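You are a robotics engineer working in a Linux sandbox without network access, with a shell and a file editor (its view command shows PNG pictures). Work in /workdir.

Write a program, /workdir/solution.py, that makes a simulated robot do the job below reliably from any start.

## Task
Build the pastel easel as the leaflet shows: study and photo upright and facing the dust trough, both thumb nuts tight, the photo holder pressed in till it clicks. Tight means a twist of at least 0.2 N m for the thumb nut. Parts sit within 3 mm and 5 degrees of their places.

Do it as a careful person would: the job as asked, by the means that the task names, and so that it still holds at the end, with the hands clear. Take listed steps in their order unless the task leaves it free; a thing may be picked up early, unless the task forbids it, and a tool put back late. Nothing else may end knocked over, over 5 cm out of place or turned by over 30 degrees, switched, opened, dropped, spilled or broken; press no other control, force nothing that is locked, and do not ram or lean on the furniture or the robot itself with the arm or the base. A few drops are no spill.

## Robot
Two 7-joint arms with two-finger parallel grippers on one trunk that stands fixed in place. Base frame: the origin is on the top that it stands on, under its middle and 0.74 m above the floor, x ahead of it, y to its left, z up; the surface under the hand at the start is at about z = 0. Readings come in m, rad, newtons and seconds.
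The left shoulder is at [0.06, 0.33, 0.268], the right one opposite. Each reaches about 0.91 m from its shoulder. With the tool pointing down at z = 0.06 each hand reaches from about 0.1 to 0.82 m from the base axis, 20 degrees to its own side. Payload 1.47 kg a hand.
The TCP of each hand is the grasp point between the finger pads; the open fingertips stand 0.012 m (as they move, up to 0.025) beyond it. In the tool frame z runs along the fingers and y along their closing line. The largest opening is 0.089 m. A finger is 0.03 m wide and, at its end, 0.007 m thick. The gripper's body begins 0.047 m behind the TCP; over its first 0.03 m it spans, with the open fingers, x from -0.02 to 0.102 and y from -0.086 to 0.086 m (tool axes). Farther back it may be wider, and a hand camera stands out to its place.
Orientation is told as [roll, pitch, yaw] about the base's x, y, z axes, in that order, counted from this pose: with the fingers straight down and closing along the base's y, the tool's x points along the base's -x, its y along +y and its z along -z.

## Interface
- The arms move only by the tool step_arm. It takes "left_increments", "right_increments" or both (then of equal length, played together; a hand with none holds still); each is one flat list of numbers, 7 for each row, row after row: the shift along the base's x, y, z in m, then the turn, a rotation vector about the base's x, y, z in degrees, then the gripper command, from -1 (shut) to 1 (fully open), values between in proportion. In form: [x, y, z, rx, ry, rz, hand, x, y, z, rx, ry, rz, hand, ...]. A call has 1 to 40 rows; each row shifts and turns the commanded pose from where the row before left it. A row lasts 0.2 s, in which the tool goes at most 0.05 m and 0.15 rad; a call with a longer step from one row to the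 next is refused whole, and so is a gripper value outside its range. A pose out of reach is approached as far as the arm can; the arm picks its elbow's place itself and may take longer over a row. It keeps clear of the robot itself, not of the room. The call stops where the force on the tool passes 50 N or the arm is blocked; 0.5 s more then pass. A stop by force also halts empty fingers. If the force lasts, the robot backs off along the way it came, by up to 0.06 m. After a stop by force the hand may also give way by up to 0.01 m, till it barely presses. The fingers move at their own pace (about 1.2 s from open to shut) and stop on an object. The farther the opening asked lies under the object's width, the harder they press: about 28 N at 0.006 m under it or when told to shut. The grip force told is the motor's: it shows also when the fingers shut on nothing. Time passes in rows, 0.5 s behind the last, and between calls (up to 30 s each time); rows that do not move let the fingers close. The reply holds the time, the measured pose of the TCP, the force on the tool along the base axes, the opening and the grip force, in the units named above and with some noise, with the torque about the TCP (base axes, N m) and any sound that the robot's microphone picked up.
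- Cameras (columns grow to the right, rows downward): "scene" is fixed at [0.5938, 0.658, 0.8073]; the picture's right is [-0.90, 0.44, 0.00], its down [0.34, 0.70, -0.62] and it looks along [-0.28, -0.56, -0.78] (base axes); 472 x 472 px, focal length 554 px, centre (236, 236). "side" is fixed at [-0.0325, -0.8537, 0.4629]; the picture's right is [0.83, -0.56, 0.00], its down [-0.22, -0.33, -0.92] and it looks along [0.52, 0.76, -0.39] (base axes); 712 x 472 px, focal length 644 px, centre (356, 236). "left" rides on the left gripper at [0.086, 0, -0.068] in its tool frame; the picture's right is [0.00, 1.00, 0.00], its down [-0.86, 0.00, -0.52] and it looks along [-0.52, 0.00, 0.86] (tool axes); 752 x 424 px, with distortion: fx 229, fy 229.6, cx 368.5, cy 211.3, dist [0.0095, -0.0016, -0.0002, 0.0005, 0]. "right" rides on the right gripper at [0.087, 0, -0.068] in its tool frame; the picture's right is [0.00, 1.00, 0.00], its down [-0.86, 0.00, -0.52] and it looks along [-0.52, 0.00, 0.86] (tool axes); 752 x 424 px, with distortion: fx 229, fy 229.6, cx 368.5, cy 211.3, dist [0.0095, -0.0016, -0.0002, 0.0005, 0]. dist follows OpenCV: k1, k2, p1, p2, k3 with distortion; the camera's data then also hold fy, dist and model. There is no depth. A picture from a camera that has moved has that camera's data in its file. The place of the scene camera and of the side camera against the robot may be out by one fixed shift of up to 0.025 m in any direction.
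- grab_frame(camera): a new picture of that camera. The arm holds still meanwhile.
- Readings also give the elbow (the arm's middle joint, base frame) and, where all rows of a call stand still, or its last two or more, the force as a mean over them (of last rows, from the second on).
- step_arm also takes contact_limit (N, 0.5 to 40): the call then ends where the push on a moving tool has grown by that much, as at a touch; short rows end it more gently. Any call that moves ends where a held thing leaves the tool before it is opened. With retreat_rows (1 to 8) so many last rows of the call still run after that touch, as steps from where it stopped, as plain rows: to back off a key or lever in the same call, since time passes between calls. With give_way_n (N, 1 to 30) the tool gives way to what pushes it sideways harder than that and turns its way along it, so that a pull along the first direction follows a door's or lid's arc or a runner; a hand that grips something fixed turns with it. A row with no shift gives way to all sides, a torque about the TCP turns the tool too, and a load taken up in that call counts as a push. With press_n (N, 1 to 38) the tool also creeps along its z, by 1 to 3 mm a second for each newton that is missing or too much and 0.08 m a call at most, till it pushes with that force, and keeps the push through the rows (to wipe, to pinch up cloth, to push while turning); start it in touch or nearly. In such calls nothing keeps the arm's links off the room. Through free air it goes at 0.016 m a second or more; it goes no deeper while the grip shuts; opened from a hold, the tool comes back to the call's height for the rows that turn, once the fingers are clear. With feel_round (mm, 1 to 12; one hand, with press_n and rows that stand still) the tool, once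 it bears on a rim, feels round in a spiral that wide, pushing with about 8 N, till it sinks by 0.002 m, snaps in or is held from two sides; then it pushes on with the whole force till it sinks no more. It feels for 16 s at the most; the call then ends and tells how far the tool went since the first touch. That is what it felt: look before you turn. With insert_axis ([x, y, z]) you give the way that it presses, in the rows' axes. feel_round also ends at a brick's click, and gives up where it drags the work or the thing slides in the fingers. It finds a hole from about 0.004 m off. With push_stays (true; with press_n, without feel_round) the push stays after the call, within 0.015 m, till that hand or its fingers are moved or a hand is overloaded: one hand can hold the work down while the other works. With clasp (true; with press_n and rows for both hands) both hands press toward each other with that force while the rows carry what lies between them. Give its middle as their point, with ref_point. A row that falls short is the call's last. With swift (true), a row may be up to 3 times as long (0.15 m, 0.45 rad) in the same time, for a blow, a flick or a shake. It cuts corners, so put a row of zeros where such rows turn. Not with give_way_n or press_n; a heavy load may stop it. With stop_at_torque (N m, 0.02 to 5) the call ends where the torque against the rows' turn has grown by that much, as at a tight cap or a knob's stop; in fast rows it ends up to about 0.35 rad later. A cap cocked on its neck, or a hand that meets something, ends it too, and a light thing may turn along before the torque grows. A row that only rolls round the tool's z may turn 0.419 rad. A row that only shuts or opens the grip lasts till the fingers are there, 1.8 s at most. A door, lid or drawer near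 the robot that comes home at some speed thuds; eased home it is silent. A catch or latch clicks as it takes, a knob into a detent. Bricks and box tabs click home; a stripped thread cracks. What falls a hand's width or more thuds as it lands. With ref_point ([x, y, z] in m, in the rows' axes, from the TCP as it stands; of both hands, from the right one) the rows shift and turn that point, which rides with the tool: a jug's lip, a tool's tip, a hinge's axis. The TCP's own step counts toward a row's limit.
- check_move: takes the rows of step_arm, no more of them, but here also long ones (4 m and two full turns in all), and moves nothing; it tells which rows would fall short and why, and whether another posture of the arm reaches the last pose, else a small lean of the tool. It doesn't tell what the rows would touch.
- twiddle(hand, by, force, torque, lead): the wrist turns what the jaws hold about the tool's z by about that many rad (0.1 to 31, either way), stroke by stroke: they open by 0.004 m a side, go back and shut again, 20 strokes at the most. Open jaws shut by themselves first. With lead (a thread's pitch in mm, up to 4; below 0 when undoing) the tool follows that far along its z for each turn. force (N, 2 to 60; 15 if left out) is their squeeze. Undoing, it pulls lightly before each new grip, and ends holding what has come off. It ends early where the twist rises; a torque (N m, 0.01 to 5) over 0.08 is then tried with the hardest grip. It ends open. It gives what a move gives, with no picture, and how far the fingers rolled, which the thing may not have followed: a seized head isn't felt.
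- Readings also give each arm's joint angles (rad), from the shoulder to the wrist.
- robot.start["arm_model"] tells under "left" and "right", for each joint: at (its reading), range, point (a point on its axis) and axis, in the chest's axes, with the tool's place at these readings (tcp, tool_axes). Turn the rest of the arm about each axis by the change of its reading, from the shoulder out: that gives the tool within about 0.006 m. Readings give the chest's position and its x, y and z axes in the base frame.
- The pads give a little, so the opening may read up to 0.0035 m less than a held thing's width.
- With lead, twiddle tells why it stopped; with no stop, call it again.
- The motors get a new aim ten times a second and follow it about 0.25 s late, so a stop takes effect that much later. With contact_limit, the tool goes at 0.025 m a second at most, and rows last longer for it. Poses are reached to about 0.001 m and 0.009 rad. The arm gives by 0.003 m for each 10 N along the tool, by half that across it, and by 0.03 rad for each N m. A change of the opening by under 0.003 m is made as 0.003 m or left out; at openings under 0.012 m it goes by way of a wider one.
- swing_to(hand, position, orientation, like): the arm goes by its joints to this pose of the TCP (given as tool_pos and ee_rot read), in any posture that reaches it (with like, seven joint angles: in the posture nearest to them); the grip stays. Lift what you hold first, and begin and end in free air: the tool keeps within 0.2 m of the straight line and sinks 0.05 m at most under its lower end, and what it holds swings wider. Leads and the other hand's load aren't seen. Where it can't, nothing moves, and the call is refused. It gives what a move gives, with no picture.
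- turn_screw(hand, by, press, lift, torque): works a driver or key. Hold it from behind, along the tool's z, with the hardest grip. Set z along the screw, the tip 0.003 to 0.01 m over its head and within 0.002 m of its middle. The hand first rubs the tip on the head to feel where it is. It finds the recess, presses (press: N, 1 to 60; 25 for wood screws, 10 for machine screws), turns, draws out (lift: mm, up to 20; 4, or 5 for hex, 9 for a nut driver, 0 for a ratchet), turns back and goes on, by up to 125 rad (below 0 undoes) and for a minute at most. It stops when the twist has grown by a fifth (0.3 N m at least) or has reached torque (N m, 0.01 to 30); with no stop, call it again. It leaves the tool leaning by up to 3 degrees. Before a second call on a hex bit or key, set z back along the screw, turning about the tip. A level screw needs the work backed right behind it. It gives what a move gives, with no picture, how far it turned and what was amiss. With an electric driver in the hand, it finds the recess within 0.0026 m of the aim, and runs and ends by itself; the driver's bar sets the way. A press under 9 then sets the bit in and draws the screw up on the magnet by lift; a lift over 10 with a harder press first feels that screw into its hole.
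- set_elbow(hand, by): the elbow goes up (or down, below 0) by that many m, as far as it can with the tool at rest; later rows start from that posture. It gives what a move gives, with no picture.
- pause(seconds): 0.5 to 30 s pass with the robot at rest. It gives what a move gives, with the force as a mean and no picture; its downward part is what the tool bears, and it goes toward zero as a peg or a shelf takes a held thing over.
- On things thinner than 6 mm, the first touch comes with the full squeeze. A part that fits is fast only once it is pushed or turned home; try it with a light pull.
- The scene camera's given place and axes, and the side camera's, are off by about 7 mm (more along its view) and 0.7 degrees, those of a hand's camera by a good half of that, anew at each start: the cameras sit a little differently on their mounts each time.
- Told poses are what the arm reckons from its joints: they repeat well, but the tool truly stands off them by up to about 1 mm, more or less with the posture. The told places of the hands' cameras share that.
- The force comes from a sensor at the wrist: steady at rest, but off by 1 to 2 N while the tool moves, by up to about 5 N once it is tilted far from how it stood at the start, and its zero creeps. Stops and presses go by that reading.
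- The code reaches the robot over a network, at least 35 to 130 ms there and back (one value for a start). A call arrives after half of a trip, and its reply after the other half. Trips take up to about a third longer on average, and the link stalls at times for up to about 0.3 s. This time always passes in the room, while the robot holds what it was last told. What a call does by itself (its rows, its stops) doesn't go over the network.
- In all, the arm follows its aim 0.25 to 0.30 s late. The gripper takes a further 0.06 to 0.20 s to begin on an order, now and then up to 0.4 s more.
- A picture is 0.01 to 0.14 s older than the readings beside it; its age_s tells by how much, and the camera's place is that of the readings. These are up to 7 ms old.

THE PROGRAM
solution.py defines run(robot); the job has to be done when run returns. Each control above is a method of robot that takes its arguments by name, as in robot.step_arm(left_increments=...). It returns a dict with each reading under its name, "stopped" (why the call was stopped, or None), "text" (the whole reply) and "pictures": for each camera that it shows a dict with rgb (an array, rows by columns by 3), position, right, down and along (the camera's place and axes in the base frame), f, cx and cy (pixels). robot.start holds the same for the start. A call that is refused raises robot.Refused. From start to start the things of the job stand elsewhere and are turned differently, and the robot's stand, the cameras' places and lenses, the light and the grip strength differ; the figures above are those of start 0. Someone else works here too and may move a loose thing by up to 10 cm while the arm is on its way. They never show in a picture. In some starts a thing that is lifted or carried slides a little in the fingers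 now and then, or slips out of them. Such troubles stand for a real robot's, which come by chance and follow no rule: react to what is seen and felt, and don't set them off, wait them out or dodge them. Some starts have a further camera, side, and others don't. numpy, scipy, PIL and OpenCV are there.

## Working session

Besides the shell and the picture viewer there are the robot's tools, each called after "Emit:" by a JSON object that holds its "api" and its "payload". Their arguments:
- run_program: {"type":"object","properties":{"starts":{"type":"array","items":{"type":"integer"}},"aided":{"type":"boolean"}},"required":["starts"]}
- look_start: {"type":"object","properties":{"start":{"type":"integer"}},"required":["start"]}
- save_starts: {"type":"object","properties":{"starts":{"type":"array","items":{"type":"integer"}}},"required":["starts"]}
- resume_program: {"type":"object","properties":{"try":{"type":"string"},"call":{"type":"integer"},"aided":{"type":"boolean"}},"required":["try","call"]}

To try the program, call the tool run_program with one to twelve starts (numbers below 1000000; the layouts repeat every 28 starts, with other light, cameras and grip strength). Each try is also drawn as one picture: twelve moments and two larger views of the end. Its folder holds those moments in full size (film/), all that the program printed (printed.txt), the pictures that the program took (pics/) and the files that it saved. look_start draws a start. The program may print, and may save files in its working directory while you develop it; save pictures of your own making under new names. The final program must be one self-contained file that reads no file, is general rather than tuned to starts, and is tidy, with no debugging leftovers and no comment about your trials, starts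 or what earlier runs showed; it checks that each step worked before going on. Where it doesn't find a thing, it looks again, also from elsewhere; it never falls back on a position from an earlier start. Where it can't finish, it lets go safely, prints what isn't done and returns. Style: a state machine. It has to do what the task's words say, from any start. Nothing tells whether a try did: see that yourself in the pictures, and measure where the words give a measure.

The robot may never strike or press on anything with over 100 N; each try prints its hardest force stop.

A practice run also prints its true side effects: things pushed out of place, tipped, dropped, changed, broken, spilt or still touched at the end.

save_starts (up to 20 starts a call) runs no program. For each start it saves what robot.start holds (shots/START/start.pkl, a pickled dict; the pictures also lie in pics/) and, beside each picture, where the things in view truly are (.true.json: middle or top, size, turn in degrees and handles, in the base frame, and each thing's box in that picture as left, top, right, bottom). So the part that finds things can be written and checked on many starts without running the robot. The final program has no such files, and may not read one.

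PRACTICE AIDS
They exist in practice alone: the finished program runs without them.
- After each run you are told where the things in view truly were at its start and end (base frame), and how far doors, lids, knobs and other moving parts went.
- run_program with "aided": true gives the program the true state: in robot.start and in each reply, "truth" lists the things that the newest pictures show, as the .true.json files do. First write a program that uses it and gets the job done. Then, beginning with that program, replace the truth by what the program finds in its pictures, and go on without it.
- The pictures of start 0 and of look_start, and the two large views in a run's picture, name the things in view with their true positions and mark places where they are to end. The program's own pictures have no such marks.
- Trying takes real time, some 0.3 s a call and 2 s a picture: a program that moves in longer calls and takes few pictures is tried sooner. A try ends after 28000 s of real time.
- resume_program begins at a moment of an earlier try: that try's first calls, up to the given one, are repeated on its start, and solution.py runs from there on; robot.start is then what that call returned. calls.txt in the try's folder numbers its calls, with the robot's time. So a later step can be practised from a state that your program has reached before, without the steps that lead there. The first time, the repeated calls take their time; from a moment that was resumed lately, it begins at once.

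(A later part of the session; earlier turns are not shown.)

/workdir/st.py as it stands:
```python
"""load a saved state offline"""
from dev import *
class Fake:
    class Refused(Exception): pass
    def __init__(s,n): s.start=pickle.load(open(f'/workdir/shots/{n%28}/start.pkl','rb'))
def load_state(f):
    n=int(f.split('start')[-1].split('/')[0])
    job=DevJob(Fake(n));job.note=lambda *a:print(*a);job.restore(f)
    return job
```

```bash
cd /workdir && cat src/e_arm.py dev.py build.py solution.py
```

```text
# ---------------------------------------------------------------- the arms

ELBOW = 3


class Setback(Exception):
    """A step did not go as it should."""


class NoWay(Setback):
    """An arm cannot get to where it is wanted."""


def hand_pose(position, yaw, lean=(0, 0, 0)):
    """A tool pose: fingers down, turned by yaw, then leant by a rotation vector."""
    return shift(*position) @ turn(lean, 1) @ turn(Z, yaw) @ DOWN


class Chain:
    """An arm's joints, to foresee its posture along a way."""

    def __init__(self, model, chest):
        self.zero, self.limits = np.array(model['at']), np.array(model['range'])
        self.points = apply(chest, model['point'])
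        self.axes = unit(np.array(model['axis']) @ chest[:3, :3].T)
        self.tool = chest @ pose(Rotation.from_matrix(np.array(model['tool_axes']).T).as_matrix(), model['tcp'])
        self.shoulder = self.points[0]

    def forward(self, joints):
        """The tool's pose, and a point and the axis of each joint."""
        rot, pos = np.eye(3), np.zeros(3)
        points, axes = np.empty((7, 3)), np.empty((7, 3))
        for k, (point, axis, angle) in enumerate(zip(self.points, self.axes, joints - self.zero)):
            points[k], axes[k] = rot @ point + pos, rot @ axis
            rot = rot @ cv2.Rodrigues(axis * angle)[0]
            pos = points[k] - rot @ point
        return pose(rot, pos) @ self.tool, points, axes

    def follow(self, joints, way):
        """The joint angles at each pose of a way, moving them as little as may be; None if out of reach."""
        out = []
        for goal in way:
            for _ in range(12):
                tool, points, axes = self.forward(joints)
                miss = np.concatenate([goal[:3, 3] - tool[:3, 3], cv2.Rodrigues(goal[:3, :3] @ tool[:3, :3].T)[0][:, 0]])
                if norm(miss[:3]) < 2 * MM and norm(miss[3:]) < 0.01:
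                    break
                jacobian = np.vstack([np.cross(axes, tool[:3, 3] - points).T, axes.T])
                for _ in range(2):
                    change = jacobian.T @ np.linalg.solve(jacobian @ jacobian.T + 1e-4 * np.eye(6), miss)
                    if joints[ELBOW] < self.limits[ELBOW, 1] or change[ELBOW] < 0:
                        break
                    jacobian[:, ELBOW] = 0
                joints = joints + change * min(1.0, 0.4 / np.abs(change).max())
                joints[ELBOW] = min(joints[ELBOW], self.limits[ELBOW, 1])
            else:
                return None
            if self.leeway(joints) < 0:
                return None
            out.append(joints)
        return out

    def leeway(self, joints):
        """The least angle left to a joint's end; the elbow may fold up fully."""
        left = np.minimum(joints - self.limits[:, 0], self.limits[:, 1] - joints)
        left[ELBOW] = joints[ELBOW] - self.limits[ELBOW, 0] - 0.2
        return float(left.min())

    def forearm(self, joints):
        """Middles of the balls that hold the wrist and the forearm."""
        _, points, axes = self.forward(joints)
        return points[4] + np.arange(7)[:, None] * 0.05 * axes[4] * np.sign((points[3] - points[4]) @ axes[4])

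    def cramp(self, joints):
        """A cost for a posture near the joints' ends, or with the wrist close to the shoulder."""
        wrist = self.forearm(joints)[0] - self.shoulder
        return 3 * max(0, 1 - self.leeway(joints) / 0.5) + max(0, 0.14 - norm(wrist[:2])) / 0.015

    def polar(self, tool):
        """A pose as bearing and distance from the shoulder, height, yaw and lean."""
        x, y, _ = tool[:3, 3] - self.shoulder
        lean = unit(np.cross(-Z, tool[:3, 2])) * math.acos(np.clip(-tool[2, 2], -1, 1))
        yaw = heading(turn(lean, -1) @ tool @ DOWN)
        return np.array([math.atan2(y, x), math.hypot(x, y), tool[2, 3], yaw, lean[0], lean[1]])

    def arcs(self, start, goal):
        """Ways round the shoulder from start to goal: the wrist turns the short way or the long way,
        and evenly or while the hand bows out from the trunk."""
        a, b = self.polar(start), self.polar(goal)
        short = wrap(b[3] - b[0] - a[3] + a[0])
        for bow, wrist in itertools.product((0, 0.12), (short, short - math.copysign(2 * math.pi, short))):
            b[3] = a[3] + b[0] - a[0] + wrist
            d = np.abs(b - a)
            count = 1 + int(max(math.hypot(d[0] * max(a[1], b[1]), d[1]) / 0.03, (d[3] + norm(d[4:])) / 0.14))
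            arc = [hand_pose((self.shoulder[0] + r * math.cos(bearing), self.shoulder[1] + r * math.sin(bearing), z),
                             yaw, (lx, ly, 0)) for bearing, r, z, yaw, lx, ly in np.linspace(a, b, count + 1)]
            out = np.arange(0, bow, 0.03)
            yield [shift(x) @ start for x in out] + [shift(bow) @ p for p in arc] + [shift(x) @ goal for x in out[::-1]]


class Arm:
    """One arm with its hand and camera."""

    def __init__(self, rig, side):
        self.rig, self.side = rig, side
        self.sign = 1 if side == 'left' else -1
        start = rig.reading
        chest = pose(np.array(start['chest axes']).T, start['chest position'])
        self.chain = Chain(rig.robot.start['arm_model'][side], chest)
        self.mount = Freedom((5, 5, 5, 0.6, 0.6, 0.6))
        self.grip = 1.0
        self.load = None
        self.aim = self.pose

    def read(self, name):
        return np.array(self.rig.reading[f'{self.side}_{name}'], float)

    @property
    def pose(self):
        return pose(Rotation.from_euler('xyz', self.read('ee_rot')).as_matrix(), self.read('tool_pos')) @ DOWN

    @property
    def gap(self):
        return float(self.read('finger_gap'))

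    @property
    def joints(self):
        return self.read('joint angles')

    @property
    def force(self):
        return self.read('ft_force')

    def rows(self, way, pace, still):
        """The rows of step_arm that lead along a way of poses, at pace m a row at most."""
        rows, here = [], self.aim
        for goal in way:
            distance, angle = apart(goal, here)
            count = max(1, math.ceil(max(distance / pace, angle / 0.145) - 1e-6))
            step = np.concatenate([goal[:3, 3] - here[:3, 3], rotvec(goal @ inv(here)) / DEG]) / count
            rows += [[*map(float, step), self.grip]] * count
            here = goal
        return rows + [[0.0] * 6 + [self.grip]] * still

    def move(self, *way, pace=0.045, still=1, **options):
        """Goes along a way; returns why it was stopped, or None. The rows count from the commanded pose,
        which the readings scatter about, so it is kept as the aim."""
        rows, start, stopped = self.rows(way, pace, still), self.aim, None
        for k in range(0, len(rows), 40):
            flat = [x for row in rows[k:k + 40] for x in row]
            stopped = stopped or self.rig.call('step_arm', **{f'{self.side}_increments': flat}, **options)['stopped']
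        self.aim = (start, *way)[-1]
        if stopped:
            line = unit(self.aim[:3, 3] - start[:3, 3])
            self.aim = pose(self.aim[:3, :3], start[:3, 3] + line * ((self.pose[:3, 3] - start[:3, 3]) @ line))
            self.aim = self.aim if self.near(self.aim, 2 * MM) else self.pose
        elif self.near(self.aim, 2 * MM):
            self.aim = between(self.aim, self.pose, 0.15)
        if self.load and self.grip == -1 and not self.holds():
            raise Setback(f'the {self.load.name} has left the fingers')
        return stopped

    def go(self, *way, **options):
        """A move that has to get through; an arm that lags gets time, and then one correction."""
        stopped = self.move(*way, **options)
        if not stopped and not self.near(way[-1], 3 * MM):
            self.move(still=4)
            self.aim = self.pose
            stopped = self.move(way[-1], **options)
        if stopped or not self.near(way[-1], 4 * MM):
            self.aim = self.pose
            raise Setback(stopped or 'the arm fell short')

    def near(self, goal, tolerance):
        distance, angle = apart(goal, self.pose)
        return distance < tolerance and angle < 10 * tolerance

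    def holds(self):
        return bool(self.load) and self.gap > self.load.width - max(1.2 * MM, 0.2 * self.load.width)

    def raise_elbow(self):
        """Long turns of the wrist let the elbow sink sideways; this sets it up again."""
        if abs(self.joints[4]) > 0.3:
            self.rig.call('set_elbow', hand=self.side, by=0.3)
            self.aim = self.pose

    def can_follow(self, way):
        """Asks the robot whether it can go along a way."""
        picks = np.unique(np.linspace(0, len(way) - 1, min(len(way), 40)).round().astype(int))
        rows, here = [], self.aim
        for goal in (way[k] for k in picks):
            rows += [*map(float, goal[:3, 3] - here[:3, 3]), *map(float, rotvec(goal @ inv(here)) / DEG), self.grip]
            here = goal
        return 'fall short' not in self.rig.robot.check_move(**{f'{self.side}_increments': rows})['text']

    def set_gap(self, gap):
        self.grip = float(np.clip(2 * gap / FULL_GAP - 1, -1, 1))
        self.move()

    def look(self):
        picture = self.rig.robot.grab_frame(camera=self.side)['pictures'][self.side]
        return View(picture, self.mount, self.pose, self.gap)


class Rig:
    """The robot, with its latest reading."""

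    def __init__(self, robot):
        self.robot, self.reading = robot, robot.start
        self.clicked = False
        self.left, self.right = Arm(self, 'left'), Arm(self, 'right')
        self.arms = self.left, self.right

    def call(self, name, **arguments):
        self.reading = getattr(self.robot, name)(**arguments)
        self.clicked |= bool(re.search(r'heard.*(snap|click)', self.reading['text']))
        return self.reading

    def other(self, arm):
        return self.right if arm is self.left else self.left
"""dev helpers: truth -> poses, logging"""
import sys,os,time,pickle,traceback
sys.path.insert(0,'/workdir')
from easel import *
import easel
from dv import draw,fmt,fo,sheet
TN={'easel base':'base','grooved post':'post','hand rest fork':'fork','mounted sunset study':'study','ledge rail':'ledge','top rail':'rail','small photo card':'photo','dust trough':'trough','red hand rest stick':'stick','thumb nut':'nut','photo holder':'holder','grey batten rest':'rest','grey parts stand':'stand'}
def truth_where(truth,stand=True):
    out={}
    for t in truth:
        n=TN.get(t['name'])
        if n is None: continue
        if n in('post','fork','nut'): n+=' 2' if n+' 1' in out else ' 1'
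        sh=SHAPES[n];c=np.array(t['centre'])
        T=shift(*c)@turn(Z,t['yaw']*DEG)
        if n=='holder' and t['tilt']>60: T=T@turn(X,90*DEG)
        if n in('stand','rest'): T[2,3]=0;out[n]=T
        else: out[n]=T@shift(*-sh.middle)
    if 'stand' in out and stand:
        for n,T in IN_STAND.items(): out[n]=out['stand']@T
    return out
def truth_all(start):
    import json,glob
    seen={}
    for f in glob.glob(f'/workdir/shots/{start%28}/pics/*.true.json'):
        for t in json.load(open(f))['things']: seen[(t['name'],tuple(t['centre']))]=t
    return list(seen.values())
def fill(where):
    if 'stand' not in where:
        where['stand']=level(where['study'])@inv(IN_STAND['study']); where['stand'][2,3]=0
        for n,T in IN_STAND.items(): where[n]=where['stand']@T
    return where
def truth_clutter(truth):
    c=np.zeros(CELLS)
    for t in truth:
        if t['name'] in TN or 'size' not in t: continue
        sx,sy,sz=t['size'];g=np.stack(np.meshgrid(np.arange(-sx/2,sx/2+.004,.004),np.arange(-sy/2,sy/2+.004,.004),[0]),-1).reshape(-1,3)
        P=apply(shift(*t['centre'])@turn(Z,t['yaw']*DEG),g);h=np.full(len(P),t['foot_top_z'][1])
        if 'leaflet' in t['name']:
            s=np.sign(turn(Z,t['yaw']*DEG)[:2,1]@np.array(t['centre'][:2])); h=h*np.clip((s*g[:,1]+sy/2)/0.09,0,1)
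        np.maximum.at(c,cells(P),h)
    return c

np.set_printoptions(precision=3,suppress=True,linewidth=160)
class DevJob(Job):
    n=0;truth=None;calls=0;aided=False
    def __init__(self,robot):
        Job.__init__(self,robot)
        self.truth=robot.start.get('truth');self.seen={}
        for name in ('step_arm','grab_frame','check_move','twiddle','pause','swing_to','set_elbow'):
            if hasattr(robot,name): setattr(robot,name,self.spy(name,getattr(robot,name)))
    def spy(self,name,f):
        def g(**k):
            self.calls+=1
            r=f(**k)
            if name=='grab_frame':
                self.truth=r.get('truth')
                for t in self.truth or []: self.seen[(t['name'],tuple(t['centre']))]=t
            if name=='check_move' and 'fall short' in r['text']: self.note('   check_move:',r['text'][:330].replace('\n',' '))
            heard=[t for t in r['text'].split('\n') if 'heard' in t]
            if heard: self.note('   HEARD',heard)
            if r.get('stopped') and 'as much as was asked' not in r['stopped']: self.note('   STOPPED',r['stopped'])
            return r
        return g
    def note(self,*a):
        with open('log.txt','a') as f: print(f"[{self.rig.reading['time_s']:.0f}]",*a,file=f)
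    def err(self,name,b,view):
        c=[t for t in self.truth or [] if TN.get(t['name'])==name.split()[0]]
        if not c: return ''
        w=b.world(view);m=apply(w,b.shape.middle);t=min(c,key=lambda t:norm(m-t['centre']))
        R=level(view.tool@DOWN@turn(Z,math.pi))[:3,:3] if view.tool is not None else np.eye(3)
        return f"err {np.round((m-t['centre'])@R/MM,1)} yaw {wrap(2*(heading(w)-t['yaw']*DEG))/2/DEG:.1f} tilt {math.acos(min(1,w[2,2]))/DEG:.1f}/{t['tilt']}"
    def show(self,tag,bodies,views):
        self.n+=1
        import re
        names=re.findall(r'[a-z]+(?: \d)?',tag) if tag!='cal' else ['base']
        self.note(f'  fit {self.n}',*[f'\n      {"*" if b.held else " "}{nm:7s} sup {b.support:.2f} n {b.tally[:,1].sum():3.0f} {np.round(b.tally[:,0]/np.maximum(b.tally[:,1],1),2) if 1<len(views)<4 else ""} off {np.round(fo(b.freedoms[0].offset),1)} {self.err(nm,b,views[-1])}' for nm,b in zip(names,bodies)])
        os.makedirs('fits',exist_ok=True)
        pickle.dump((names,[(b.prior,b.pose,b.held) for b in bodies],dict(self.where),[(v.rgb.astype(np.uint8),v.told,v.focal,v.centre,v.dist,v.mount.offset,v.tool,v.gap) for v in views],self.truth),open(f'fits/{self.n:03d}.pkl','wb'))
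    def miss(self,text):
        arm=self.active
        if not arm.load: return self.note('  ',text,arm.pose[:3,3],arm.force)
        rel=inv(self.seat@self.choice.grip.slant)@arm.pose@arm.load.where
        self.note('  ',text,np.round(rel[:3,3]/MM,1),np.round(rotvec(rel)/DEG,1),arm.force,arm.read('ft_torque'),arm.gap)
    def enter(self,state):
        self.note('==',state.name,self.steps[0].part if self.steps else '','call',self.calls)
        os.makedirs('states',exist_ok=True)
        c=self.choice
        d=dict(state=state.name,steps=[s.part for s in self.steps],choice=c and (c.arm.side,c.grip,c.seat),built=self.built,where=self.where,active=self.active and self.active.side,clutter=self.scene.clutter,
               arms={a.side:(a.chain,a.mount,a.grip,a.load,a.aim) for a in self.rig.arms},setbacks=self.setbacks,calls=self.calls,n=self.n,time=self.rig.reading['time_s'])
        pickle.dump(d,open(f'states/{self.calls:04d}_{state.name}.pkl','wb'))
    def restore(self,f):
        d=pickle.load(open(f,'rb'))
        self.where.update(d['where']);self.built=d['built'];self.active=d['active'] and getattr(self.rig,d['active']);self.scene.clutter=d['clutter']
        self.steps=[s for s in STEPS if s.part in d['steps']];self.calls=d['calls'];self.n=d['n'];self.setbacks=d.get('setbacks',0)
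        if d['choice']: self.choice=Plan(getattr(self.rig,d['choice'][0]),*d['choice'][1:])
        for a in self.rig.arms: a.chain,a.mount,a.grip,a.load,a.aim=d['arms'][a.side]
        return State[d['state']]
class AidedJob(DevJob):
    def survey(self):
        truth=truth_all(int(os.getcwd().split('start')[-1]))
        self.sweep()
        self.where.update(fill(truth_where(truth)));self.scene.clutter=truth_clutter(truth)
        self.calibrate(self.rig.right);self.calibrate(self.rig.left)
        return State.PLAN
    def search(self):
        n=self.step.part;arm=self.active;arm.grip=1.0
        x,y,z=apply(self.where[n],SHAPES[n].middle);views=[];old=self.where.pop(n)
        for k in (0,1,2):
            with contextlib.suppress(NoWay):
                self.travel(arm,*(self.aloft(hand_pose((max(x,.27),y,0.29),arm.sign*(60+120*k+d)*DEG)) for d in (0,30)));views.append(arm.look())
        self.show('drop',[],views)
        c=[t for t in self.truth or [] if TN.get(t['name'])==n.split()[0]]
        for t in c: self.note('SEEN',t['name'],t['centre'],t['yaw'],t['tilt'],'expected',(x,y,z))
        if not c: return State.FINISH
        t=min(c,key=lambda t:norm(np.array(t['centre'])-(x,y,z)))
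        if t['tilt']>8 and n not in('holder','stick'): return State.FINISH
        self.where[n]=list(truth_where([t],False).values())[0]
        return State.PLAN
import glob
open('/workdir/easel.py','w').write(''.join(open(f).read() for f in sorted(glob.glob('/workdir/src/?_*.py'))))
import sys; sys.path.insert(0,'/workdir')
from dev import *
def run(robot):
    job=AidedJob(robot)
    job.survey()
    pickle.dump(list(job.seen.values()),open('seen.pkl','wb'))
```

```bash
cd /workdir && cat src/a_geom.py src/b_parts.py
```

```text
import contextlib
import dataclasses
import enum
import functools
import itertools
import math
import re

import cv2
import numpy as np
from scipy.ndimage import distance_transform_edt, maximum_filter, minimum_filter
from scipy.spatial.transform import Rotation

MM = 0.001
DEG = math.pi / 180
X, Y, Z = np.eye(3)


# ---------------------------------------------------------------- poses (4 x 4 matrices)

def pose(rot=None, pos=(0, 0, 0)):
    m = np.eye(4)
    if rot is not None:
        m[:3, :3] = rot
    m[:3, 3] = pos
    return m


def shift(x=0.0, y=0.0, z=0.0):
    return pose(None, (x, y, z))


def turn(axis, angle):
    return pose(cv2.Rodrigues(np.asarray(axis, float) * angle)[0])


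def at(x, y, z, yaw=0):
    """An upright pose from mm and degrees."""
    return shift(x * MM, y * MM, z * MM) @ turn(Z, yaw * DEG)


def twist(d):
    """The pose made of the shift d[:3] and the rotation vector d[3:]."""
    return pose(cv2.Rodrigues(np.asarray(d[3:], float))[0], d[:3])


def inv(m):
    return pose(m[:3, :3].T, -m[:3, :3].T @ m[:3, 3])


def rigid(m):
    """The pose without the rounding errors that build up in its axes."""
    return pose(Rotation.from_matrix(m[:3, :3]).as_matrix(), m[:3, 3])


def apply(m, points):
    return np.asarray(points, float) @ m[:3, :3].T + m[:3, 3]


def rotvec(rot):
    return Rotation.from_matrix(rot[:3, :3]).as_rotvec()


def norm(v):
    return float(np.linalg.norm(v))


def unit(v):
    return v / np.maximum(np.linalg.norm(v, axis=-1, keepdims=True), 1e-12)


def wrap(angle):
    return (angle + math.pi) % (2 * math.pi) - math.pi


def heading(m):
    """The direction of a pose's x axis on the table."""
    return math.atan2(m[1, 0], m[0, 0])


def level(m):
    """The pose set upright at the same place and heading."""
    return shift(*m[:3, 3]) @ turn(Z, heading(m))


def apart(a, b):
    """Distance and angle between two poses."""
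    return norm(a[:3, 3] - b[:3, 3]), norm(rotvec(a[:3, :3] @ b[:3, :3].T))


def between(a, b, t):
    """The pose at the fraction t of the straight way from a to b."""
    rot = turn(rotvec(b[:3, :3] @ a[:3, :3].T), t)[:3, :3] @ a[:3, :3]
    return pose(rot, a[:3, 3] + t * (b[:3, 3] - a[:3, 3]))


# ---------------------------------------------------------------- shapes

def block(x, y, z):
    """A box from three extents in mm; a single number is a width about zero."""
    return np.array([(-e / 2, e / 2) if np.isscalar(e) else e for e in (x, y, z)], float).T * MM


def inside(points, boxes):
    hit = np.zeros(points.shape[:-1], bool)
    for lo, hi in boxes:
        hit |= ((points > lo) & (points < hi)).all(-1)
    return hit


def wire(box, step):
    """Points along the twelve edges of a box."""
    lines = []
    for k in range(3):
        axes = [box[:, 0], box[:, 1], box[:, 2]]
        axes[k] = np.linspace(*box[:, k], 2 + int((box[1, k] - box[0, k]) / step))
        lines.append(np.stack(np.meshgrid(*axes), -1).reshape(-1, 3))
    return np.unique(np.concatenate(lines), axis=0)


def grid(box, step):
    """Points all through a box."""
    return np.stack(np.meshgrid(*(np.linspace(a, b, 2 + int((b - a) / step)) for a, b in box.T)), -1).reshape(-1, 3)


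class Shape:
    """A rigid thing made of blocks, less holes, plus rods (axis, from, to, radius in mm) on its own axes."""

    def __init__(self, blocks=(), holes=(), rods=(), seen=True):
        self.blocks, self.holes = list(blocks), list(holes)
        self.rods = [(axis, a * MM, b * MM, r * MM) for axis, a, b, r in rods]
        self.hull = list(self.blocks)
        for axis, a, b, r in self.rods:
            box = np.array([[-r] * 3, [r] * 3])
            box[:, axis] = a, b
            self.hull.append(box)
        self.lo = np.min([b[0] for b in self.hull], 0)
        self.hi = np.max([b[1] for b in self.hull], 0)
        self.middle = (self.lo + self.hi) / 2
        self.radius = norm(self.hi - self.middle)
        self.wire = np.concatenate([wire(box, 4 * MM) for box in self.hull])
        self.coarse = np.concatenate([wire(box, 20 * MM) for box in self.hull])
        self.bulk = np.concatenate([grid(box, 15 * MM) for box in self.hull])
        rows = []
        if seen:
            rows += [row for box in self.blocks for row in self._box_edges(box, False)]
            rows += [row for box in self.holes for row in self._box_edges(box, True)]
            rows += [row for rod in self.rods for row in self._rims(*rod)]
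        self.edges = np.array(rows).reshape(-1, 5, 3)

    def _box_edges(self, box, is_hole):
        """Samples of the box's edges that are ridges of the whole solid, each as: point, tangent,
        the ways across the two faces that meet there, and the way to the darker side (or zero)."""
        size = box[1] - box[0]
        for k, (i, j) in enumerate(((1, 2), (0, 2), (0, 1))):
            count = int(np.clip(size[k] / (2.0 * MM), 1, 6 + size[k] / (9 * MM)))
            ei, ej = np.eye(3)[i], np.eye(3)[j]
            for si, sj, t in itertools.product((0, 1), (0, 1), range(count)):
                p = np.empty(3)
                p[i], p[j] = box[si, i], box[sj, j]
                p[k] = box[0, k] + size[k] * (t + 0.9) / (count + 0.8)
                corners = np.array([a * ei + b * ej for a in (-1, 1) for b in (-1, 1)])
                probes = p + 0.05 * MM * corners
                solid = inside(probes, self.blocks) & ~inside(probes, self.holes)
                if solid.sum() == 1:
                    way = corners[solid][0]
                    dark = np.zeros(3)
                    if is_hole:
                        dark = (1 - 2 * si) * ei * (way[i] != 1 - 2 * si) + (1 - 2 * sj) * ej * (way[j] != 1 - 2 * sj)
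                    yield p, np.eye(3)[k], ei * way[i] * size[i], ej * way[j] * size[j], dark

    def _rims(self, axis, a, b, r):
        e, u, v = np.roll(np.eye(3), -axis, 0)
        count = int(np.clip(r / (0.35 * MM), 8, 32))
        for (end, other), angle in itertools.product(((a, b), (b, a)), np.arange(count) * 2 * math.pi / count):
            out = u * math.cos(angle) + v * math.sin(angle)
            p = e * end + out * r
            if not self.holds(p + 0.05 * MM * (out + e * np.sign(end - other))):
                yield p, np.cross(e, out), -2 * r * out, e * (other - end), np.zeros(3)

    def holds(self, p):
        in_rod = any(a < p[axis] < b and norm(np.delete(p, axis)) < r for axis, a, b, r in self.rods)
        return in_rod or bool(inside(p, self.blocks))

    def outline(self, eye):
        """The edge samples, and the sides of the rods as seen from eye (own frame)."""
        rows = [self.edges]
        for axis, a, b, r in self.rods:
            e = np.eye(3)[axis]
            toward = eye * (1 - e)
            c = min(r / max(norm(toward), 1e-6), 1.0)
            count = int(np.clip((b - a) / (2.0 * MM), 1, 6 + (b - a) / (9 * MM)))
            for side in (-1, 1):
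                out = unit(toward) * c + side * np.cross(e, unit(toward)) * math.sqrt(1 - c * c)
                row = np.zeros((count, 5, 3))
                row[:, 0] = out * r + e * (a + (b - a) * (np.arange(count)[:, None] + 0.9) / (count + 0.8))
                row[:, 1] = e
                rows.append(row)
        return np.concatenate(rows)

    def hides(self, points, eye, grow):
        """Which points (own frame) the shape, grown by so much, hides from eye."""
        ray = eye - points
        ray = np.where(np.abs(ray) < 1e-9, 1e-9, ray)
        hidden = np.zeros(len(points), bool)
        for lo, hi in self.blocks:
            t0, t1 = (lo - grow - points) / ray, (hi + grow - points) / ray
            near, far = np.minimum(t0, t1).max(1), np.maximum(t0, t1).min(1)
            hidden |= (far > np.maximum(near, 0)) & (near < 1)
        for axis, a, b, r in self.rods:
            p, d = np.delete(points, axis, 1), np.delete(ray, axis, 1)
            dd, pd = (d * d).sum(1), (p * d).sum(1)
            root = np.sqrt(np.maximum(pd * pd - dd * ((p * p).sum(1) - (r + grow) ** 2), 0))
            t0, t1 = (a - grow - points[:, axis]) / ray[:, axis], (b + grow - points[:, axis]) / ray[:, axis]
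            near = np.maximum((-pd - root) / dd, np.minimum(t0, t1))
            far = np.minimum((-pd + root) / dd, np.maximum(t0, t1))
            hidden |= (far > np.maximum(near, 0)) & (near < 1)
        return hidden

    def distance(self, points):
        """Distance of points (own frame) from the shape's hull; below zero inside."""
        best = np.full(len(points), np.inf)
        for lo, hi in self.hull:
            d = np.maximum(lo - points, points - hi)
            best = np.minimum(best, np.linalg.norm(np.maximum(d, 0), axis=1) + np.minimum(d.max(1), 0))
        return best


# ---------------------------------------------------------------- the kit (mm; z up from each thing's foot)

def span(middle, width):
    return middle - width / 2, middle + width / 2


BASE_TOP, REST_TOP, STAND_TOP = 30, 12, 26
POST_X, FRAME_Y, FORK_X, FORK_Y, TROUGH_Y = 102, 35, 125, -55, -8
POST_FOOT, POST_TOP, STUD_TOP, RAIL_TOP, NUT_TRAVEL = 10, 179, 206, 193, 7

BASE = Shape([block(300, 160, (0, BASE_TOP))],
             [block(span(s * POST_X, 17), span(FRAME_Y, 19), (6, BASE_TOP)) for s in (-1, 1)]
             + [block(span(s * FORK_X, 11), span(FORK_Y, 19), (6, BASE_TOP)) for s in (-1, 1)]
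             + [block(172, span(TROUGH_Y, 34), (25, BASE_TOP))])
POST = Shape([block(26, 28, (20, 169)), block(16, 18, (0, 20))], [block((6, 13), 6.2, (20, 169))], [(2, 169, 196, 2.9)])
LEDGE = Shape([block(177, 22, (0, 28)), block(190, 5, (0, 28))])
STUDY = Shape([block(190, 4.7, (0, 120))])
RAIL = Shape([block(244, 28, (0, 14))],
             [block(span(s * POST_X, 7.4), 7.4, (0, 14)) for s in (-1, 1)] + [block(10, 10, (0, 14))])
NUT = Shape(rods=[(2, 4.4, 14, 12.85), (2, 0, 4.4, 7)])
HOLDER = Shape([block(32, 16, (11, 33)), block(9, 9, (0, 11))], [block(32, 2.8, (18, 33))])
PHOTO = Shape([block(87, 2.2, (0, 60))])
TROUGH = Shape([block(170, 32, (0, 22))])
FORK = Shape([block(16, 26, (16, 72)), block(10, 18, (0, 16))], [block(16, 14, (61, 72))])
STICK = Shape(rods=[(0, -140, 140, 6)])
STAND = Shape([block(214, 180, (0, STAND_TOP))], [block(span(60, 11), span(-17.5, 11), (10, STAND_TOP))])
REST = Shape([block(210, span(s * 55, 18), (0, REST_TOP)) for s in (-1, 1)])

ARM_ERROR = 0.4 * MM
EDGE_ERROR = 0.8
LEAST_SUPPORT = 0.38
DOWN = pose(np.diag([-1.0, 1.0, -1.0]))
FULL_GAP = 0.0888
FINGER_HALF = 15.5


def fingertip(gap):
    """How far the fingertips stand beyond the TCP at an opening."""
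    return -0.0301 + math.sqrt(0.055 ** 2 - (min(gap, FULL_GAP) / 2 - 0.0088) ** 2)


def both_sides(x, y, z):
    return [block(x, y, z), block(x, (-y[1], -y[0]), z)]


@functools.lru_cache(maxsize=None)
def finger_shape(gap_mm):
    """What the hand hides from its own camera (tool frame)."""
    g, tip = gap_mm / 2, fingertip(gap_mm * MM) / MM
    return Shape(both_sides(34, (g - 0.5, g + 10), (tip - 62, tip + 1.5))
                 + both_sides(30, (g + 2, g + 20), (tip - 62, tip - 22))
                 + both_sides(44, (g - 1, g + 44), (-100, tip - 48)) + [block(50, 120, (-100, -44))], seen=False)


@functools.lru_cache(maxsize=None)
def hand_shape(gap_mm):
    """The room that the hand takes (tool frame): fingers, knuckles, body, wrist, and what is mounted on it."""
    g, tip = gap_mm / 2, fingertip(gap_mm * MM) / MM
    knuckle_y, knuckle_z = np.interp(gap_mm, (0, 31, 89), (53, 67, 87)), np.interp(gap_mm, (0, 31, 89), (-38, -42, -66))
    return Shape(both_sides(31, (g, g + 7), (tip - 12, tip)) + both_sides(31, (g, g + 14), (tip - 30, tip - 12))
                 + both_sides(31, (g, g + 22), (-50, tip - 30))
                 + both_sides(18, (g, (g + 22 + knuckle_y) / 2), (-80, tip - 40))
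                 + both_sides(18, (g, knuckle_y), (knuckle_z - 20, knuckle_z + 10))
                 + [block((-24, 30), 106, (-85, -45)), block(72, 104, (-150, -85)), block(76, 110, (-182, -150)),
                    block(84, 84, (-290, -182)), block((-58, -30), 36, (-119, -80)),
                    block((72, 107), 30, (-96, -58)), block((35, 85), 12, (-126, -84))], seen=False)
```

```bash
cd /workdir && cat src/c_fit.py src/d_find.py; cat t_find.py sv.py
```

```text
# ---------------------------------------------------------------- seeing: fitting shapes to pictures

def grain(rgb):
    """For each pixel: how clearly an edge runs through it, as a vector at twice the angle of its normal."""
    light = rgb.mean(-1, keepdims=True)
    layers = np.concatenate([light, rgb - light], -1)
    gx, gy = (cv2.Sobel(layers, cv2.CV_32F, *order) / 8 / (light + 15) for order in ((1, 0), (0, 1)))
    xx, xy, yy = (np.einsum('ijk,ijk->ij', a, b) for a, b in ((gx, gx), (gx, gy), (gy, gy)))
    return cv2.GaussianBlur(np.stack([xx - yy, 2 * xy], -1) / (xx + yy + 0.025 ** 2)[..., None], (0, 0), 1.0)


class View:
    """One picture, with the pose that the arm told for its camera and for its tool."""

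    def __init__(self, picture, mount, tool=None, gap=0.0):
        self.rgb = np.asarray(picture['rgb'], np.float32)
        self.soft = cv2.GaussianBlur(self.rgb, (0, 0), 0.6)
        axes = np.array([picture['right'], picture['down'], picture['along']], float).T
        self.told = pose(Rotation.from_matrix(axes).as_matrix(), picture['position'])
        self.focal = np.array([picture['f'], picture.get('fy', picture['f'])], float)
        self.centre = np.array([picture['cx'], picture['cy']], float)
        self.dist = np.array(picture.get('dist', np.zeros(5)), float)
        self.mount, self.tool, self.gap = mount, tool, gap
        self.fingers = None if tool is None else finger_shape(round(gap / MM))

    @property
    def camera(self):
        return self.told @ twist(self.mount.offset)

    def grain(self):
        return grain(self.soft)

    def pixels(self, q):
        """Pixels of points given in the camera's frame."""
        xy = np.clip(q[..., :2] / np.maximum(q[..., 2:], 1e-3), -2.2, 2.2)
        x, y = xy[..., 0], xy[..., 1]
        k1, k2, p1, p2, k3 = self.dist
        r2 = x * x + y * y
        s = 1 + r2 * (k1 + r2 * (k2 + r2 * k3))
        bent = np.stack([x * s + 2 * p1 * x * y + p2 * (r2 + 2 * x * x),
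                         y * s + p1 * (r2 + 2 * y * y) + 2 * p2 * x * y], -1)
        return bent * self.focal + self.centre

    def project(self, points):
        return self.pixels(apply(inv(self.camera), points))

    def shows(self, points, others=()):
        """Which points lie in the picture and are hidden neither by the fingers nor by the others."""
        camera = self.camera
        q = apply(inv(camera), points)
        uv = self.pixels(q)
        height, width = self.rgb.shape[:2]
        ok = (q[:, 2] > 0.02) & (uv > 4).all(1) & (uv[:, 0] < width - 5) & (uv[:, 1] < height - 5)
        screens = [(o.shape, o.world(self), 0.5 * MM) for o in others]
        if self.fingers is not None:
            screens.append((self.fingers, self.tool, 0.0))
        for shape, where, grow in screens:
            if ok.any():
                back = inv(where)
                ok[ok] = ~shape.hides(apply(back, points[ok]), apply(back, camera[:3, 3]), grow)
        return ok

    def sample(self, uv, image=None):
        uv = np.asarray(uv, np.float32)
        flat = uv.reshape(-1, uv.shape[-2], 2)
        image = self.soft if image is None else image
        out = cv2.remap(image, flat, None, cv2.INTER_LINEAR, borderMode=cv2.BORDER_REPLICATE)
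        return out.reshape(uv.shape[:-1] + image.shape[2:])


class Freedom:
    """How far something may lie off its supposed pose (mm and degrees, on the axes of the frame about),
    and how far it was found to."""

    def __init__(self, spread, about=np.eye(4)):
        self.spread = np.array(spread, float) * ([MM] * 3 + [DEG] * 3)
        self.about = about
        self.offset = np.zeros(6)


class Body:
    """A shape at a supposed pose: in the base frame or, for a thing in the hand, in the tool's frame.
    Bodies that share a freedom move as one; a body with none stays where it is."""

    def __init__(self, shape, where, *freedoms, held=False):
        self.shape, self.prior, self.freedoms, self.held = shape, where, freedoms, held
        self.tally = np.zeros((1, 2))

    @property
    def support(self):
        """The share of its visible edges that the last fit found."""
        return self.tally[:, 0].sum() / max(self.tally[:, 1].sum(), 1)

    @property
    def evidence(self):
        """For each view of the last fit: how much speaks for the body or, below zero, against it."""
        return self.tally[:, 0] - LEAST_SUPPORT * self.tally[:, 1]

    @property
    def pose(self):
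        where = self.prior
        for freedom in self.freedoms:
            where = freedom.about @ twist(freedom.offset) @ inv(freedom.about) @ where
        return rigid(where)

    def world(self, view):
        return view.tool @ self.pose if self.held else self.pose


def loose(shape, where, spread, *shared):
    """A body that may shift and turn about its middle, on axes that are set upright."""
    return Body(shape, where, Freedom(spread, level(where @ shift(*shape.middle))), *shared)


def visible_edges(body, view, others):
    """The body's edge samples that the view shows well: points (own frame), normals in the picture,
    and which way the picture must darken along the normal (0 where it may go either way)."""
    where, camera = body.world(view), view.camera
    eye = apply(inv(where), camera[:3, 3])
    rows = body.shape.outline(eye)
    rows = rows[~body.shape.hides(rows[:, 0], eye, -0.02 * MM)]
    rows = rows[view.shows(apply(where, rows[:, 0]), [o for o in others if o is not body])]
    to_camera = inv(camera) @ where
    points = rows[:, 0]
    uv = view.pixels(apply(to_camera, points))
    ways = view.pixels(apply(to_camera, points[:, None] + rows[:, 1:] * [[MM], [1], [1], [MM]])) - uv[:, None]
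    normal = unit(ways[:, 0, ::-1] * [1, -1])
    across = (ways[:, 1:] * normal[:, None]).sum(-1)
    keep = np.linalg.norm(ways[:, 0], axis=1) > 0.12
    for face, other in ((2, 3), (3, 2)):
        seen = ((eye - points) * rows[:, other]).sum(1) < 0
        keep &= ~(seen & (np.abs(across[:, face - 2]) < 1.6) & (np.abs(across[:, face - 2]) > 0.4))
    return points[keep], normal[keep], np.sign(across[keep, 2])


def edge_profiles(view, uv, normal, dark, reach):
    """How strongly the colour changes across each sample, in half pixels along its normal: as it is, and
    against the brightness there."""
    steps = np.arange(-2 * reach - 2, 2 * reach + 3) * 0.5
    tangent = normal[:, ::-1] * [1, -1]
    colours = sum(view.sample(uv[:, None] + side * tangent[:, None] + steps[:, None] * normal[:, None])
                  for side in (-0.8, 0, 0.8)) / 3
    change = colours[:, 2:] - colours[:, :-2]
    light = change.mean(-1)
    strength = np.sqrt(light ** 2 + 3 * change.var(-1))
    strength = np.where(light * dark[:, None] > 0, 0.3 * strength, strength)
    return strength, strength / (colours[:, 1:-1].mean(-1) + 15)


def find_edges(view, uv, normal, dark, reach):
    """For each sample: how far along its normal the picture's edge lies (pixels), and how clear it is."""
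    strength, contrast = edge_profiles(view, uv, normal, dark, reach)
    left, mid, right = strength[:, :-2], strength[:, 1:-1], strength[:, 2:]
    steps = np.arange(-2 * reach, 2 * reach + 1) * 0.5
    clear = contrast[:, 1:-1] ** 2 / (contrast[:, 1:-1] ** 2 + 0.035 ** 2) * ((mid >= left) & (mid > right))
    best = (clear * contrast[:, 1:-1] ** 0.25 * np.exp(-0.5 * (steps / (0.7 * reach)) ** 2)).argmax(1)
    at = np.arange(len(uv)), best
    fine = 0.5 * (left[at] - right[at]) / np.minimum(left[at] - 2 * mid[at] + right[at], -1e-6)
    return steps[best] + 0.5 * np.clip(fine, -0.5, 0.5), clear[at]


def fit(bodies, views, others=(), reaches=(5, 4, 3, 2, 2, 2), calibrate=False):
    """Moves the bodies (and, to calibrate, the cameras' mounts) till their edges lie on those of the
    pictures. Each body is left with a tally, view by view, of its edges that were found and that were visible."""
    free = list({id(f): f for b in bodies for f in b.freedoms}.values())
    if calibrate:
        free += list({id(v.mount): v.mount for v in views}.values())
    column = {id(f): 6 * i for i, f in enumerate(free)}
    slack = np.zeros((len(views), 3))
    spread = np.concatenate([f.spread for f in free] + [np.full(slack.size, ARM_ERROR if len(views) > 1 else 1e-6)])
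    scene = list(bodies) + list(others)
    for step, reach in enumerate(reaches):
        if step % 3 == 0:
            samples = [(b, k, visible_edges(b, v, scene)) for b in bodies for k, v in enumerate(views)]
        normal_matrix = np.diag(spread ** -2.0)
        gradient = -np.concatenate([f.offset for f in free] + [slack.ravel()]) / spread ** 2
        for body in bodies:
            body.tally = np.zeros((len(views), 2))
        for body, k, (points, normal, dark) in samples:
            view = views[k]
            if len(points) < 3:
                continue
            camera = view.camera
            world = apply(body.world(view), points)
            q = apply(inv(camera), world + (0 if body.held else slack[k]))
            miss, clear = find_edges(view, view.pixels(q), normal, dark, reach)
            body.tally[k] = (clear * np.exp(-0.5 * (miss / 0.9) ** 2)).sum(), len(points)
            n = normal * view.focal
            by_camera = np.column_stack([n, -(n * q[:, :2]).sum(1) / q[:, 2]]) / q[:, 2:]
            by_world = by_camera @ camera[:3, :3].T
            rows = np.zeros((len(points), len(spread)))
            for freedom in body.freedoms:
                about = view.tool @ freedom.about if body.held else freedom.about
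                by_own = by_world @ about[:3, :3]
                arm = apply(inv(about), world) - freedom.offset[:3]
                rows[:, column[id(freedom)]:][:, :6] = np.hstack([by_own, np.cross(arm, by_own)])
            if calibrate:
                rows[:, column[id(view.mount)]:][:, :6] = -np.hstack([by_camera, np.cross(q, by_camera)])
            if not body.held:
                rows[:, 6 * len(free) + 3 * k:][:, :3] = by_world
            weight = clear / (1 + (miss / (0.25 * reach)) ** 2) / EDGE_ERROR ** 2
            normal_matrix += rows.T @ (rows * weight[:, None])
            gradient += rows.T @ (weight * miss)
        change = np.linalg.solve(normal_matrix, gradient)
        for f in free:
            f.offset = f.offset + change[column[id(f)]:][:6]
        slack += change[6 * len(free):].reshape(-1, 3)


def doubled(normal):
    return np.stack([normal[..., 0] ** 2 - normal[..., 1] ** 2, 2 * normal[..., 0] * normal[..., 1]], -1)


def scan(body, view, poses, others=()):
    """How well the picture's edges suit a body at each of many poses near its own; the edges that run
    along the picture's rows count as much as those along its columns."""
    points, normal, _ = visible_edges(body, view, others)
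    if len(points) < 3:
        return np.zeros(len(poses))
    across = np.abs(normal[:, 1]) > 0.7
    weight = 0.5 / np.maximum(np.where(across, across.sum(), (~across).sum()), 4)
    to_camera = inv(view.camera) @ (view.tool @ poses if body.held else poses)
    uv = view.pixels(points @ to_camera[:, :3, :3].transpose(0, 2, 1) + to_camera[:, None, :3, 3])
    grain = np.concatenate([view.sample(part, view.grain) for part in np.array_split(uv, 1 + len(uv) // 20000)])
    return (grain * doubled(normal)).sum(-1) @ weight


def slides(about, across, down, turns):
    """All the ways to shift (mm) and turn (degrees) in the x-z plane of a frame: as numbers and as poses."""
    amounts = np.stack(np.meshgrid(across, down, turns), -1).reshape(-1, 3)
    moves = np.tile(np.eye(4), (len(amounts), 1, 1))
    moves[:, :3, :3] = Rotation.from_rotvec(amounts[:, 2:] * Y * DEG).as_matrix()
    moves[:, (0, 2), 3] = amounts[:, :2] * MM
    return amounts, about @ moves @ inv(about)


# ---------------------------------------------------------------- seeing: finding shapes on the table

WORKPLACE = np.array([(0.04, -0.72), (0.66, 0.72)])
TALLEST = 0.28
LIGHT_WOOD, DARK_WOOD, BLUE_GREY = (0.08, -0.1, 0.15), (0.08, 0.07, -0.35), (-0.21, 0.31, 0.1)
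TONES = {BASE: LIGHT_WOOD, LEDGE: LIGHT_WOOD, FORK: LIGHT_WOOD, RAIL: DARK_WOOD, POST: DARK_WOOD, STAND: BLUE_GREY,
         REST: BLUE_GREY, TROUGH: (-0.17, 0.23, 0.7), STICK: (0.5, 0.2, -0.2), HOLDER: (-0.17, 0.25, -0.8), NUT: (0.1, -0.75, -0.1)}


def tone(rgb):
    """Colours as logarithms: of red to green, of blue to green, and of the brightness."""
    rgb = np.maximum(rgb, 2)
    return np.log(np.stack([rgb[..., 0] / rgb[..., 1], rgb[..., 2] / rgb[..., 1], rgb.mean(-1)], -1))


def likeness(shape, tones):
    """How well tones, taken against the table's, suit a shape's colour: from 0 to 1."""
    own = np.array(TONES.get(shape, (0, 0, 0)), np.float32)
    spread = np.float32([0.04, 0.05, 0.3] + 0.2 * np.abs(own) if shape in TONES else [np.inf] * 3)
    return np.exp(-0.5 * (((tones - own) / spread) ** 2).sum(-1))


def lattice(corners, pitch, height):
    """The middles of the squares that tile a level rectangle, as rows (x) and columns (y) of points."""
    x, y = (lo + pitch * (np.arange(round((hi - lo) / pitch)) + 0.5) for lo, hi in np.transpose(corners))
    return np.stack(np.broadcast_arrays(x[:, None], y, height), -1)


def table_tones(views):
    """The tone in which each camera shows the table."""
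    points, colours = lattice([(0.12, -0.55), (0.52, 0.55)], 0.008, 0.0).reshape(-1, 3), {}
    for view in views:
        colours.setdefault(view.mount, []).append(view.sample(view.project(points)[None])[0][view.shows(points)])
    return {mount: tone(np.median(np.concatenate(seen), 0)) for mount, seen in colours.items()}


def lying(shape, attitude, floor):
    """The pose of a shape that rests, turned by an attitude, on a floor; its middle is over the origin."""
    x, y, _ = apply(attitude, shape.middle)
    return shift(-x, -y, floor - apply(attitude, shape.coarse)[:, 2].min()) @ attitude


def stencil(shape, where, pitch):
    """A picture of a lying shape from above, with its upper edges in two channels and its face in a third,
    and the height of those edges."""
    half = int(shape.radius / pitch) + 2
    eye = apply(inv(where), 5 * Z)
    rows = shape.outline(eye)
    points, along = apply(where, rows[:, 0]), rows[:, 1] @ where[:3, :3].T
    keep = (np.abs(along[:, 2]) < 0.5) & (points[:, 2] > apply(where, shape.middle)[2] - MM)
    keep &= ~shape.hides(rows[:, 0], eye, -0.02 * MM)
    picture = np.zeros((2 * half + 1, 2 * half + 1, 3), np.float32)
    np.add.at(picture[..., :2], tuple((points[keep, :2].T / pitch).round().astype(int) + half), -doubled(along[keep]) / keep.sum())
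    ground = lattice(np.outer((-1, 1), (1, 1)) * (half + 0.5) * pitch, pitch, -MM).reshape(-1, 3)
    face = shape.hides(apply(inv(where), ground), eye, -MM).reshape(picture.shape[:2])
    picture[..., 2] = face / face.sum()
    return picture, np.median(points[keep, 2])


class Chart:
    """A stretch of the table as seen from above, pieced together from pictures, without what known bodies hide."""

    def __init__(self, views, known, corners=WORKPLACE, pitch=2.5 * MM):
        self.views, self.known, self.pitch = views, known, pitch
        size = np.ceil((corners[1] - corners[0]) / (4 * pitch)) * 4 * pitch
        self.corners = np.array([corners[0], corners[0] + size])
        self.tables, self.layers = table_tones(views), {}

    def layer(self, height):
        """The grain and the tones of whatever lies at a height."""
        step = round(height / (2 * self.pitch))
        if step not in self.layers:
            points = lattice(self.corners, 4 * self.pitch, 2 * self.pitch * step)
            total, weights = 0, 1e-3
            for view in self.views:
                near = (0.4 / np.linalg.norm(points - view.camera[:3, 3], axis=-1)) ** 6
                shown = view.shows(points.reshape(-1, 3), self.known).reshape(near.shape)
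                maps = cv2.resize(np.dstack([view.project(points), near * shown]).astype(np.float32), None, fx=4, fy=4)
                colours = view.sample(maps[..., :2])
                seen = np.dstack([grain(colours) * np.float32([-1, 1]), tone(colours) - self.tables[view.mount]])
                total, weights = total + seen * maps[..., 2:], weights + maps[..., 2:]
            self.layers[step] = np.float32(total / weights)
        return self.layers[step]

    def vacant(self, height):
        """Where none of the known bodies is at a height."""
        points = lattice(self.corners, 2 * self.pitch, height)
        free = np.ones(points.shape[:2], np.float32)
        for body in self.known:
            free *= ~inside(apply(inv(body.pose), points), body.shape.hull)
        return cv2.resize(free, None, fx=2, fy=2)

    def matches(self, shape, where):
        """Likely places and headings for a shape that lies as at where, each with its score."""
        picture, height = stencil(shape, where, self.pitch)
        layer, free = self.layer(height), self.vacant(apply(where, shape.middle)[2])
        maps = layer[..., 0].copy(), layer[..., 1].copy(), likeness(shape, layer[..., 2:]) * free
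        soft = cv2.GaussianBlur(picture, (0, 0), 2)
        halves = 1 if np.abs(soft - soft[::-1, ::-1]).sum() < 0.08 * np.abs(soft).sum() else 2
        for yaw in np.linspace(0, halves * math.pi, halves * 2 * max(6, round(0.55 * shape.radius / self.pitch)), endpoint=False):
            spin = cv2.getRotationMatrix2D((len(picture) // 2,) * 2, yaw / DEG, 1)
            turned = cv2.warpAffine(picture, spin, picture.shape[:2]) @ np.float32(turn(Z, -2 * yaw)[:3, :3])
            a, b, colour = (cv2.filter2D(m, -1, turned[..., k], borderType=cv2.BORDER_CONSTANT) for k, m in enumerate(maps))
            scores = (a + b) * (0.03 + colour)
            for _ in range(2):
                i, j = np.unravel_index(scores.argmax(), scores.shape)
                yield scores[i, j], shift(*self.corners[0] + np.array([i + 0.5, j + 0.5]) * self.pitch) @ turn(Z, yaw) @ where
                cv2.circle(scores, (int(j), int(i)), 10, -1, -1)

    def candidates(self, shape, lyings, count=3):
        """The best few places for a shape that differ from each other."""
        matches = sorted((match for where in lyings for match in self.matches(shape, where)), key=lambda match: -match[0])
        best = []
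        for score, place in matches:
            distinct = all(apart(place, other)[0] > 0.012 or apart(place, other)[1] > 25 * DEG for other in best)
            if distinct and len(best) < count and score >= 0.5 * matches[0][0]:
                best.append(place)
        return best or [matches[0][1]]


def nearest_views(views, point, count=6):
    """The views that show a point from closest by."""
    return sorted(views, key=lambda view: norm(view.camera[:3, 3] - point) + 1 - view.shows(point[None])[0])[:count]


def best_fit(groups, views, known, reaches=(4, 4, 3, 3, 2, 2)):
    """Fits each of some rival groups of named bodies to the views, and returns the one that most speaks for."""
    for group in groups:
        first = next(iter(group.values()))
        fit(list(group.values()), nearest_views(views, apply(first.prior, first.shape.middle)), known, reaches)
    return max(groups, key=lambda group: sum(body.evidence.sum() for body in group.values()))


def see_through(view, table, known):
    """For each pixel: whether it shows the bare table, and whether one of the known bodies."""
    off = tone(cv2.GaussianBlur(view.rgb, (0, 0), 1.5)) - table
    bare = np.uint8((np.hypot(off[..., 0], off[..., 1]) < 0.15) & (np.abs(off[..., 2] + 0.2) < 0.9))
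    screened = np.zeros_like(bare)
    for body in known:
        for box in body.shape.hull:
            corners = apply(inv(view.camera) @ body.pose, wire(box + [[-5 * MM], [5 * MM]], 1.0))
            if corners[:, 2].min() > 0.05:
                cv2.fillConvexPoly(screened, cv2.convexHull(view.pixels(corners).round().astype(np.int32)), 1)
    _, labels, stats, _ = cv2.connectedComponentsWithStats(cv2.morphologyEx(bare | screened, cv2.MORPH_OPEN, np.ones((5, 5))))
    return np.dstack([bare * (1 - screened) * (stats[labels, cv2.CC_STAT_AREA] > 4000), screened])


def clutter_heights(views, known, ground):
    """For points on the table's plane: how high unknown things may stand there, and whether the table is bare.
    Space that the table or a known body is seen through is free, and so is the space high over bare table."""
    tables, heights = table_tones(views), np.arange(0, TALLEST, 0.02)[:, None, None]
    points = ground + heights[..., None] * Z
    through, looks = np.zeros(points.shape[:-1] + (2,)), np.zeros(ground.shape[:-1])
    for view in views:
        uv = np.float32(view.project(points)).reshape(-1, ground.shape[1], 2)
        seen = cv2.remap(see_through(view, tables[view.mount], known), uv, None, cv2.INTER_NEAREST).reshape(through.shape)
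        through += seen * ((points - view.camera[:3, 3]) @ view.camera[:3, 2:3] > 0.02)
        looks += view.shows(ground.reshape(-1, 3)).reshape(looks.shape)
    bare = (through[0, ..., 0] + 1.5) / (np.maximum(looks - through[0, ..., 1], 0) + 1.5)
    solid = ~through.any(-1) & np.where(heights < TALLEST / 2, minimum_filter(bare, 5) < 0.8, bare < 0.6)
    before_robot = ground[:, 0, 0] > 0.19
    on_table = np.percentile(bare[before_robot & (ground[:, 0, 0] < 0.5)], 75, axis=0) > 0.8
    solid &= before_robot[:, None] & minimum_filter(on_table, 11)
    return maximum_filter((solid * (heights + 0.01)).max(0), 3), (bare > 0.8) & (looks > 2) & on_table
from sv import *
from st import Fake
def e(w,W,n):
    if n not in W: return '?'
    m=apply(w,SHAPES[n].middle)-apply(W[n],SHAPES[n].middle);a=wrap(heading(w)-heading(W[n]))
    if n not in('base','stand','holder'): a=wrap(2*a)/2
    return f"{norm(m[:2])/MM:.0f},{m[2]/MM:.0f},{a/DEG:.0f}°t{math.acos(min(1,w[2,2]))/DEG:.0f}"
for s in map(int,sys.argv[1:]):
    V,T=surv(s);W=fill(truth_where(T));t=time.time()
    sc=Scene(Rig(Fake(s)));o=[]
    for n in('base','stand',*BATTENS,'rest','holder'):
        g=sc.find(n,V);sc.where.update({k:b.pose for k,b in g.items()})
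        o.append(f'{n} {g[n].support:.2f} {e(g[n].pose,W,n)}')
    print(s,' | '.join(o),f'{time.time()-t:.0f}s')
"""survey data"""
from dev import *
from dv import loadfit,load,gam,up
def surv(s,run=None,cal=True):
    import glob
    d=sorted(glob.glob(f'runs/{run or "0[12][09]"}_start{s}'))[-1] if run else [d for r in RUNS for d in glob.glob(f'runs/{r}_start{s}')][-1]
    views=loadfit(d+'/fits/001.pkl')[3]
    cut=next(k for k in range(1,len(views)) if views[k].tool[1,3]<0.01)
    m=[Freedom((5,5,5,.6,.6,.6)) for _ in range(2)]
    for k,v in enumerate(views): v.mount=m[k>=cut]
    if cal:
        for n in (2,3):
            if os.path.exists(d+f'/fits/00{n}.pkl'):
                c=loadfit(d+f'/fits/00{n}.pkl')[3][0]
                m[3-n].offset=c.mount.offset
    truth={t['name']+str(t['centre']):t for t in truth_all(s)}
    if os.path.exists(d+'/seen.pkl'): truth.update({t['name']+str(t['centre']):t for t in load(d+'/seen.pkl')})
    return views,list(truth.values())
RUNS=['019']
```

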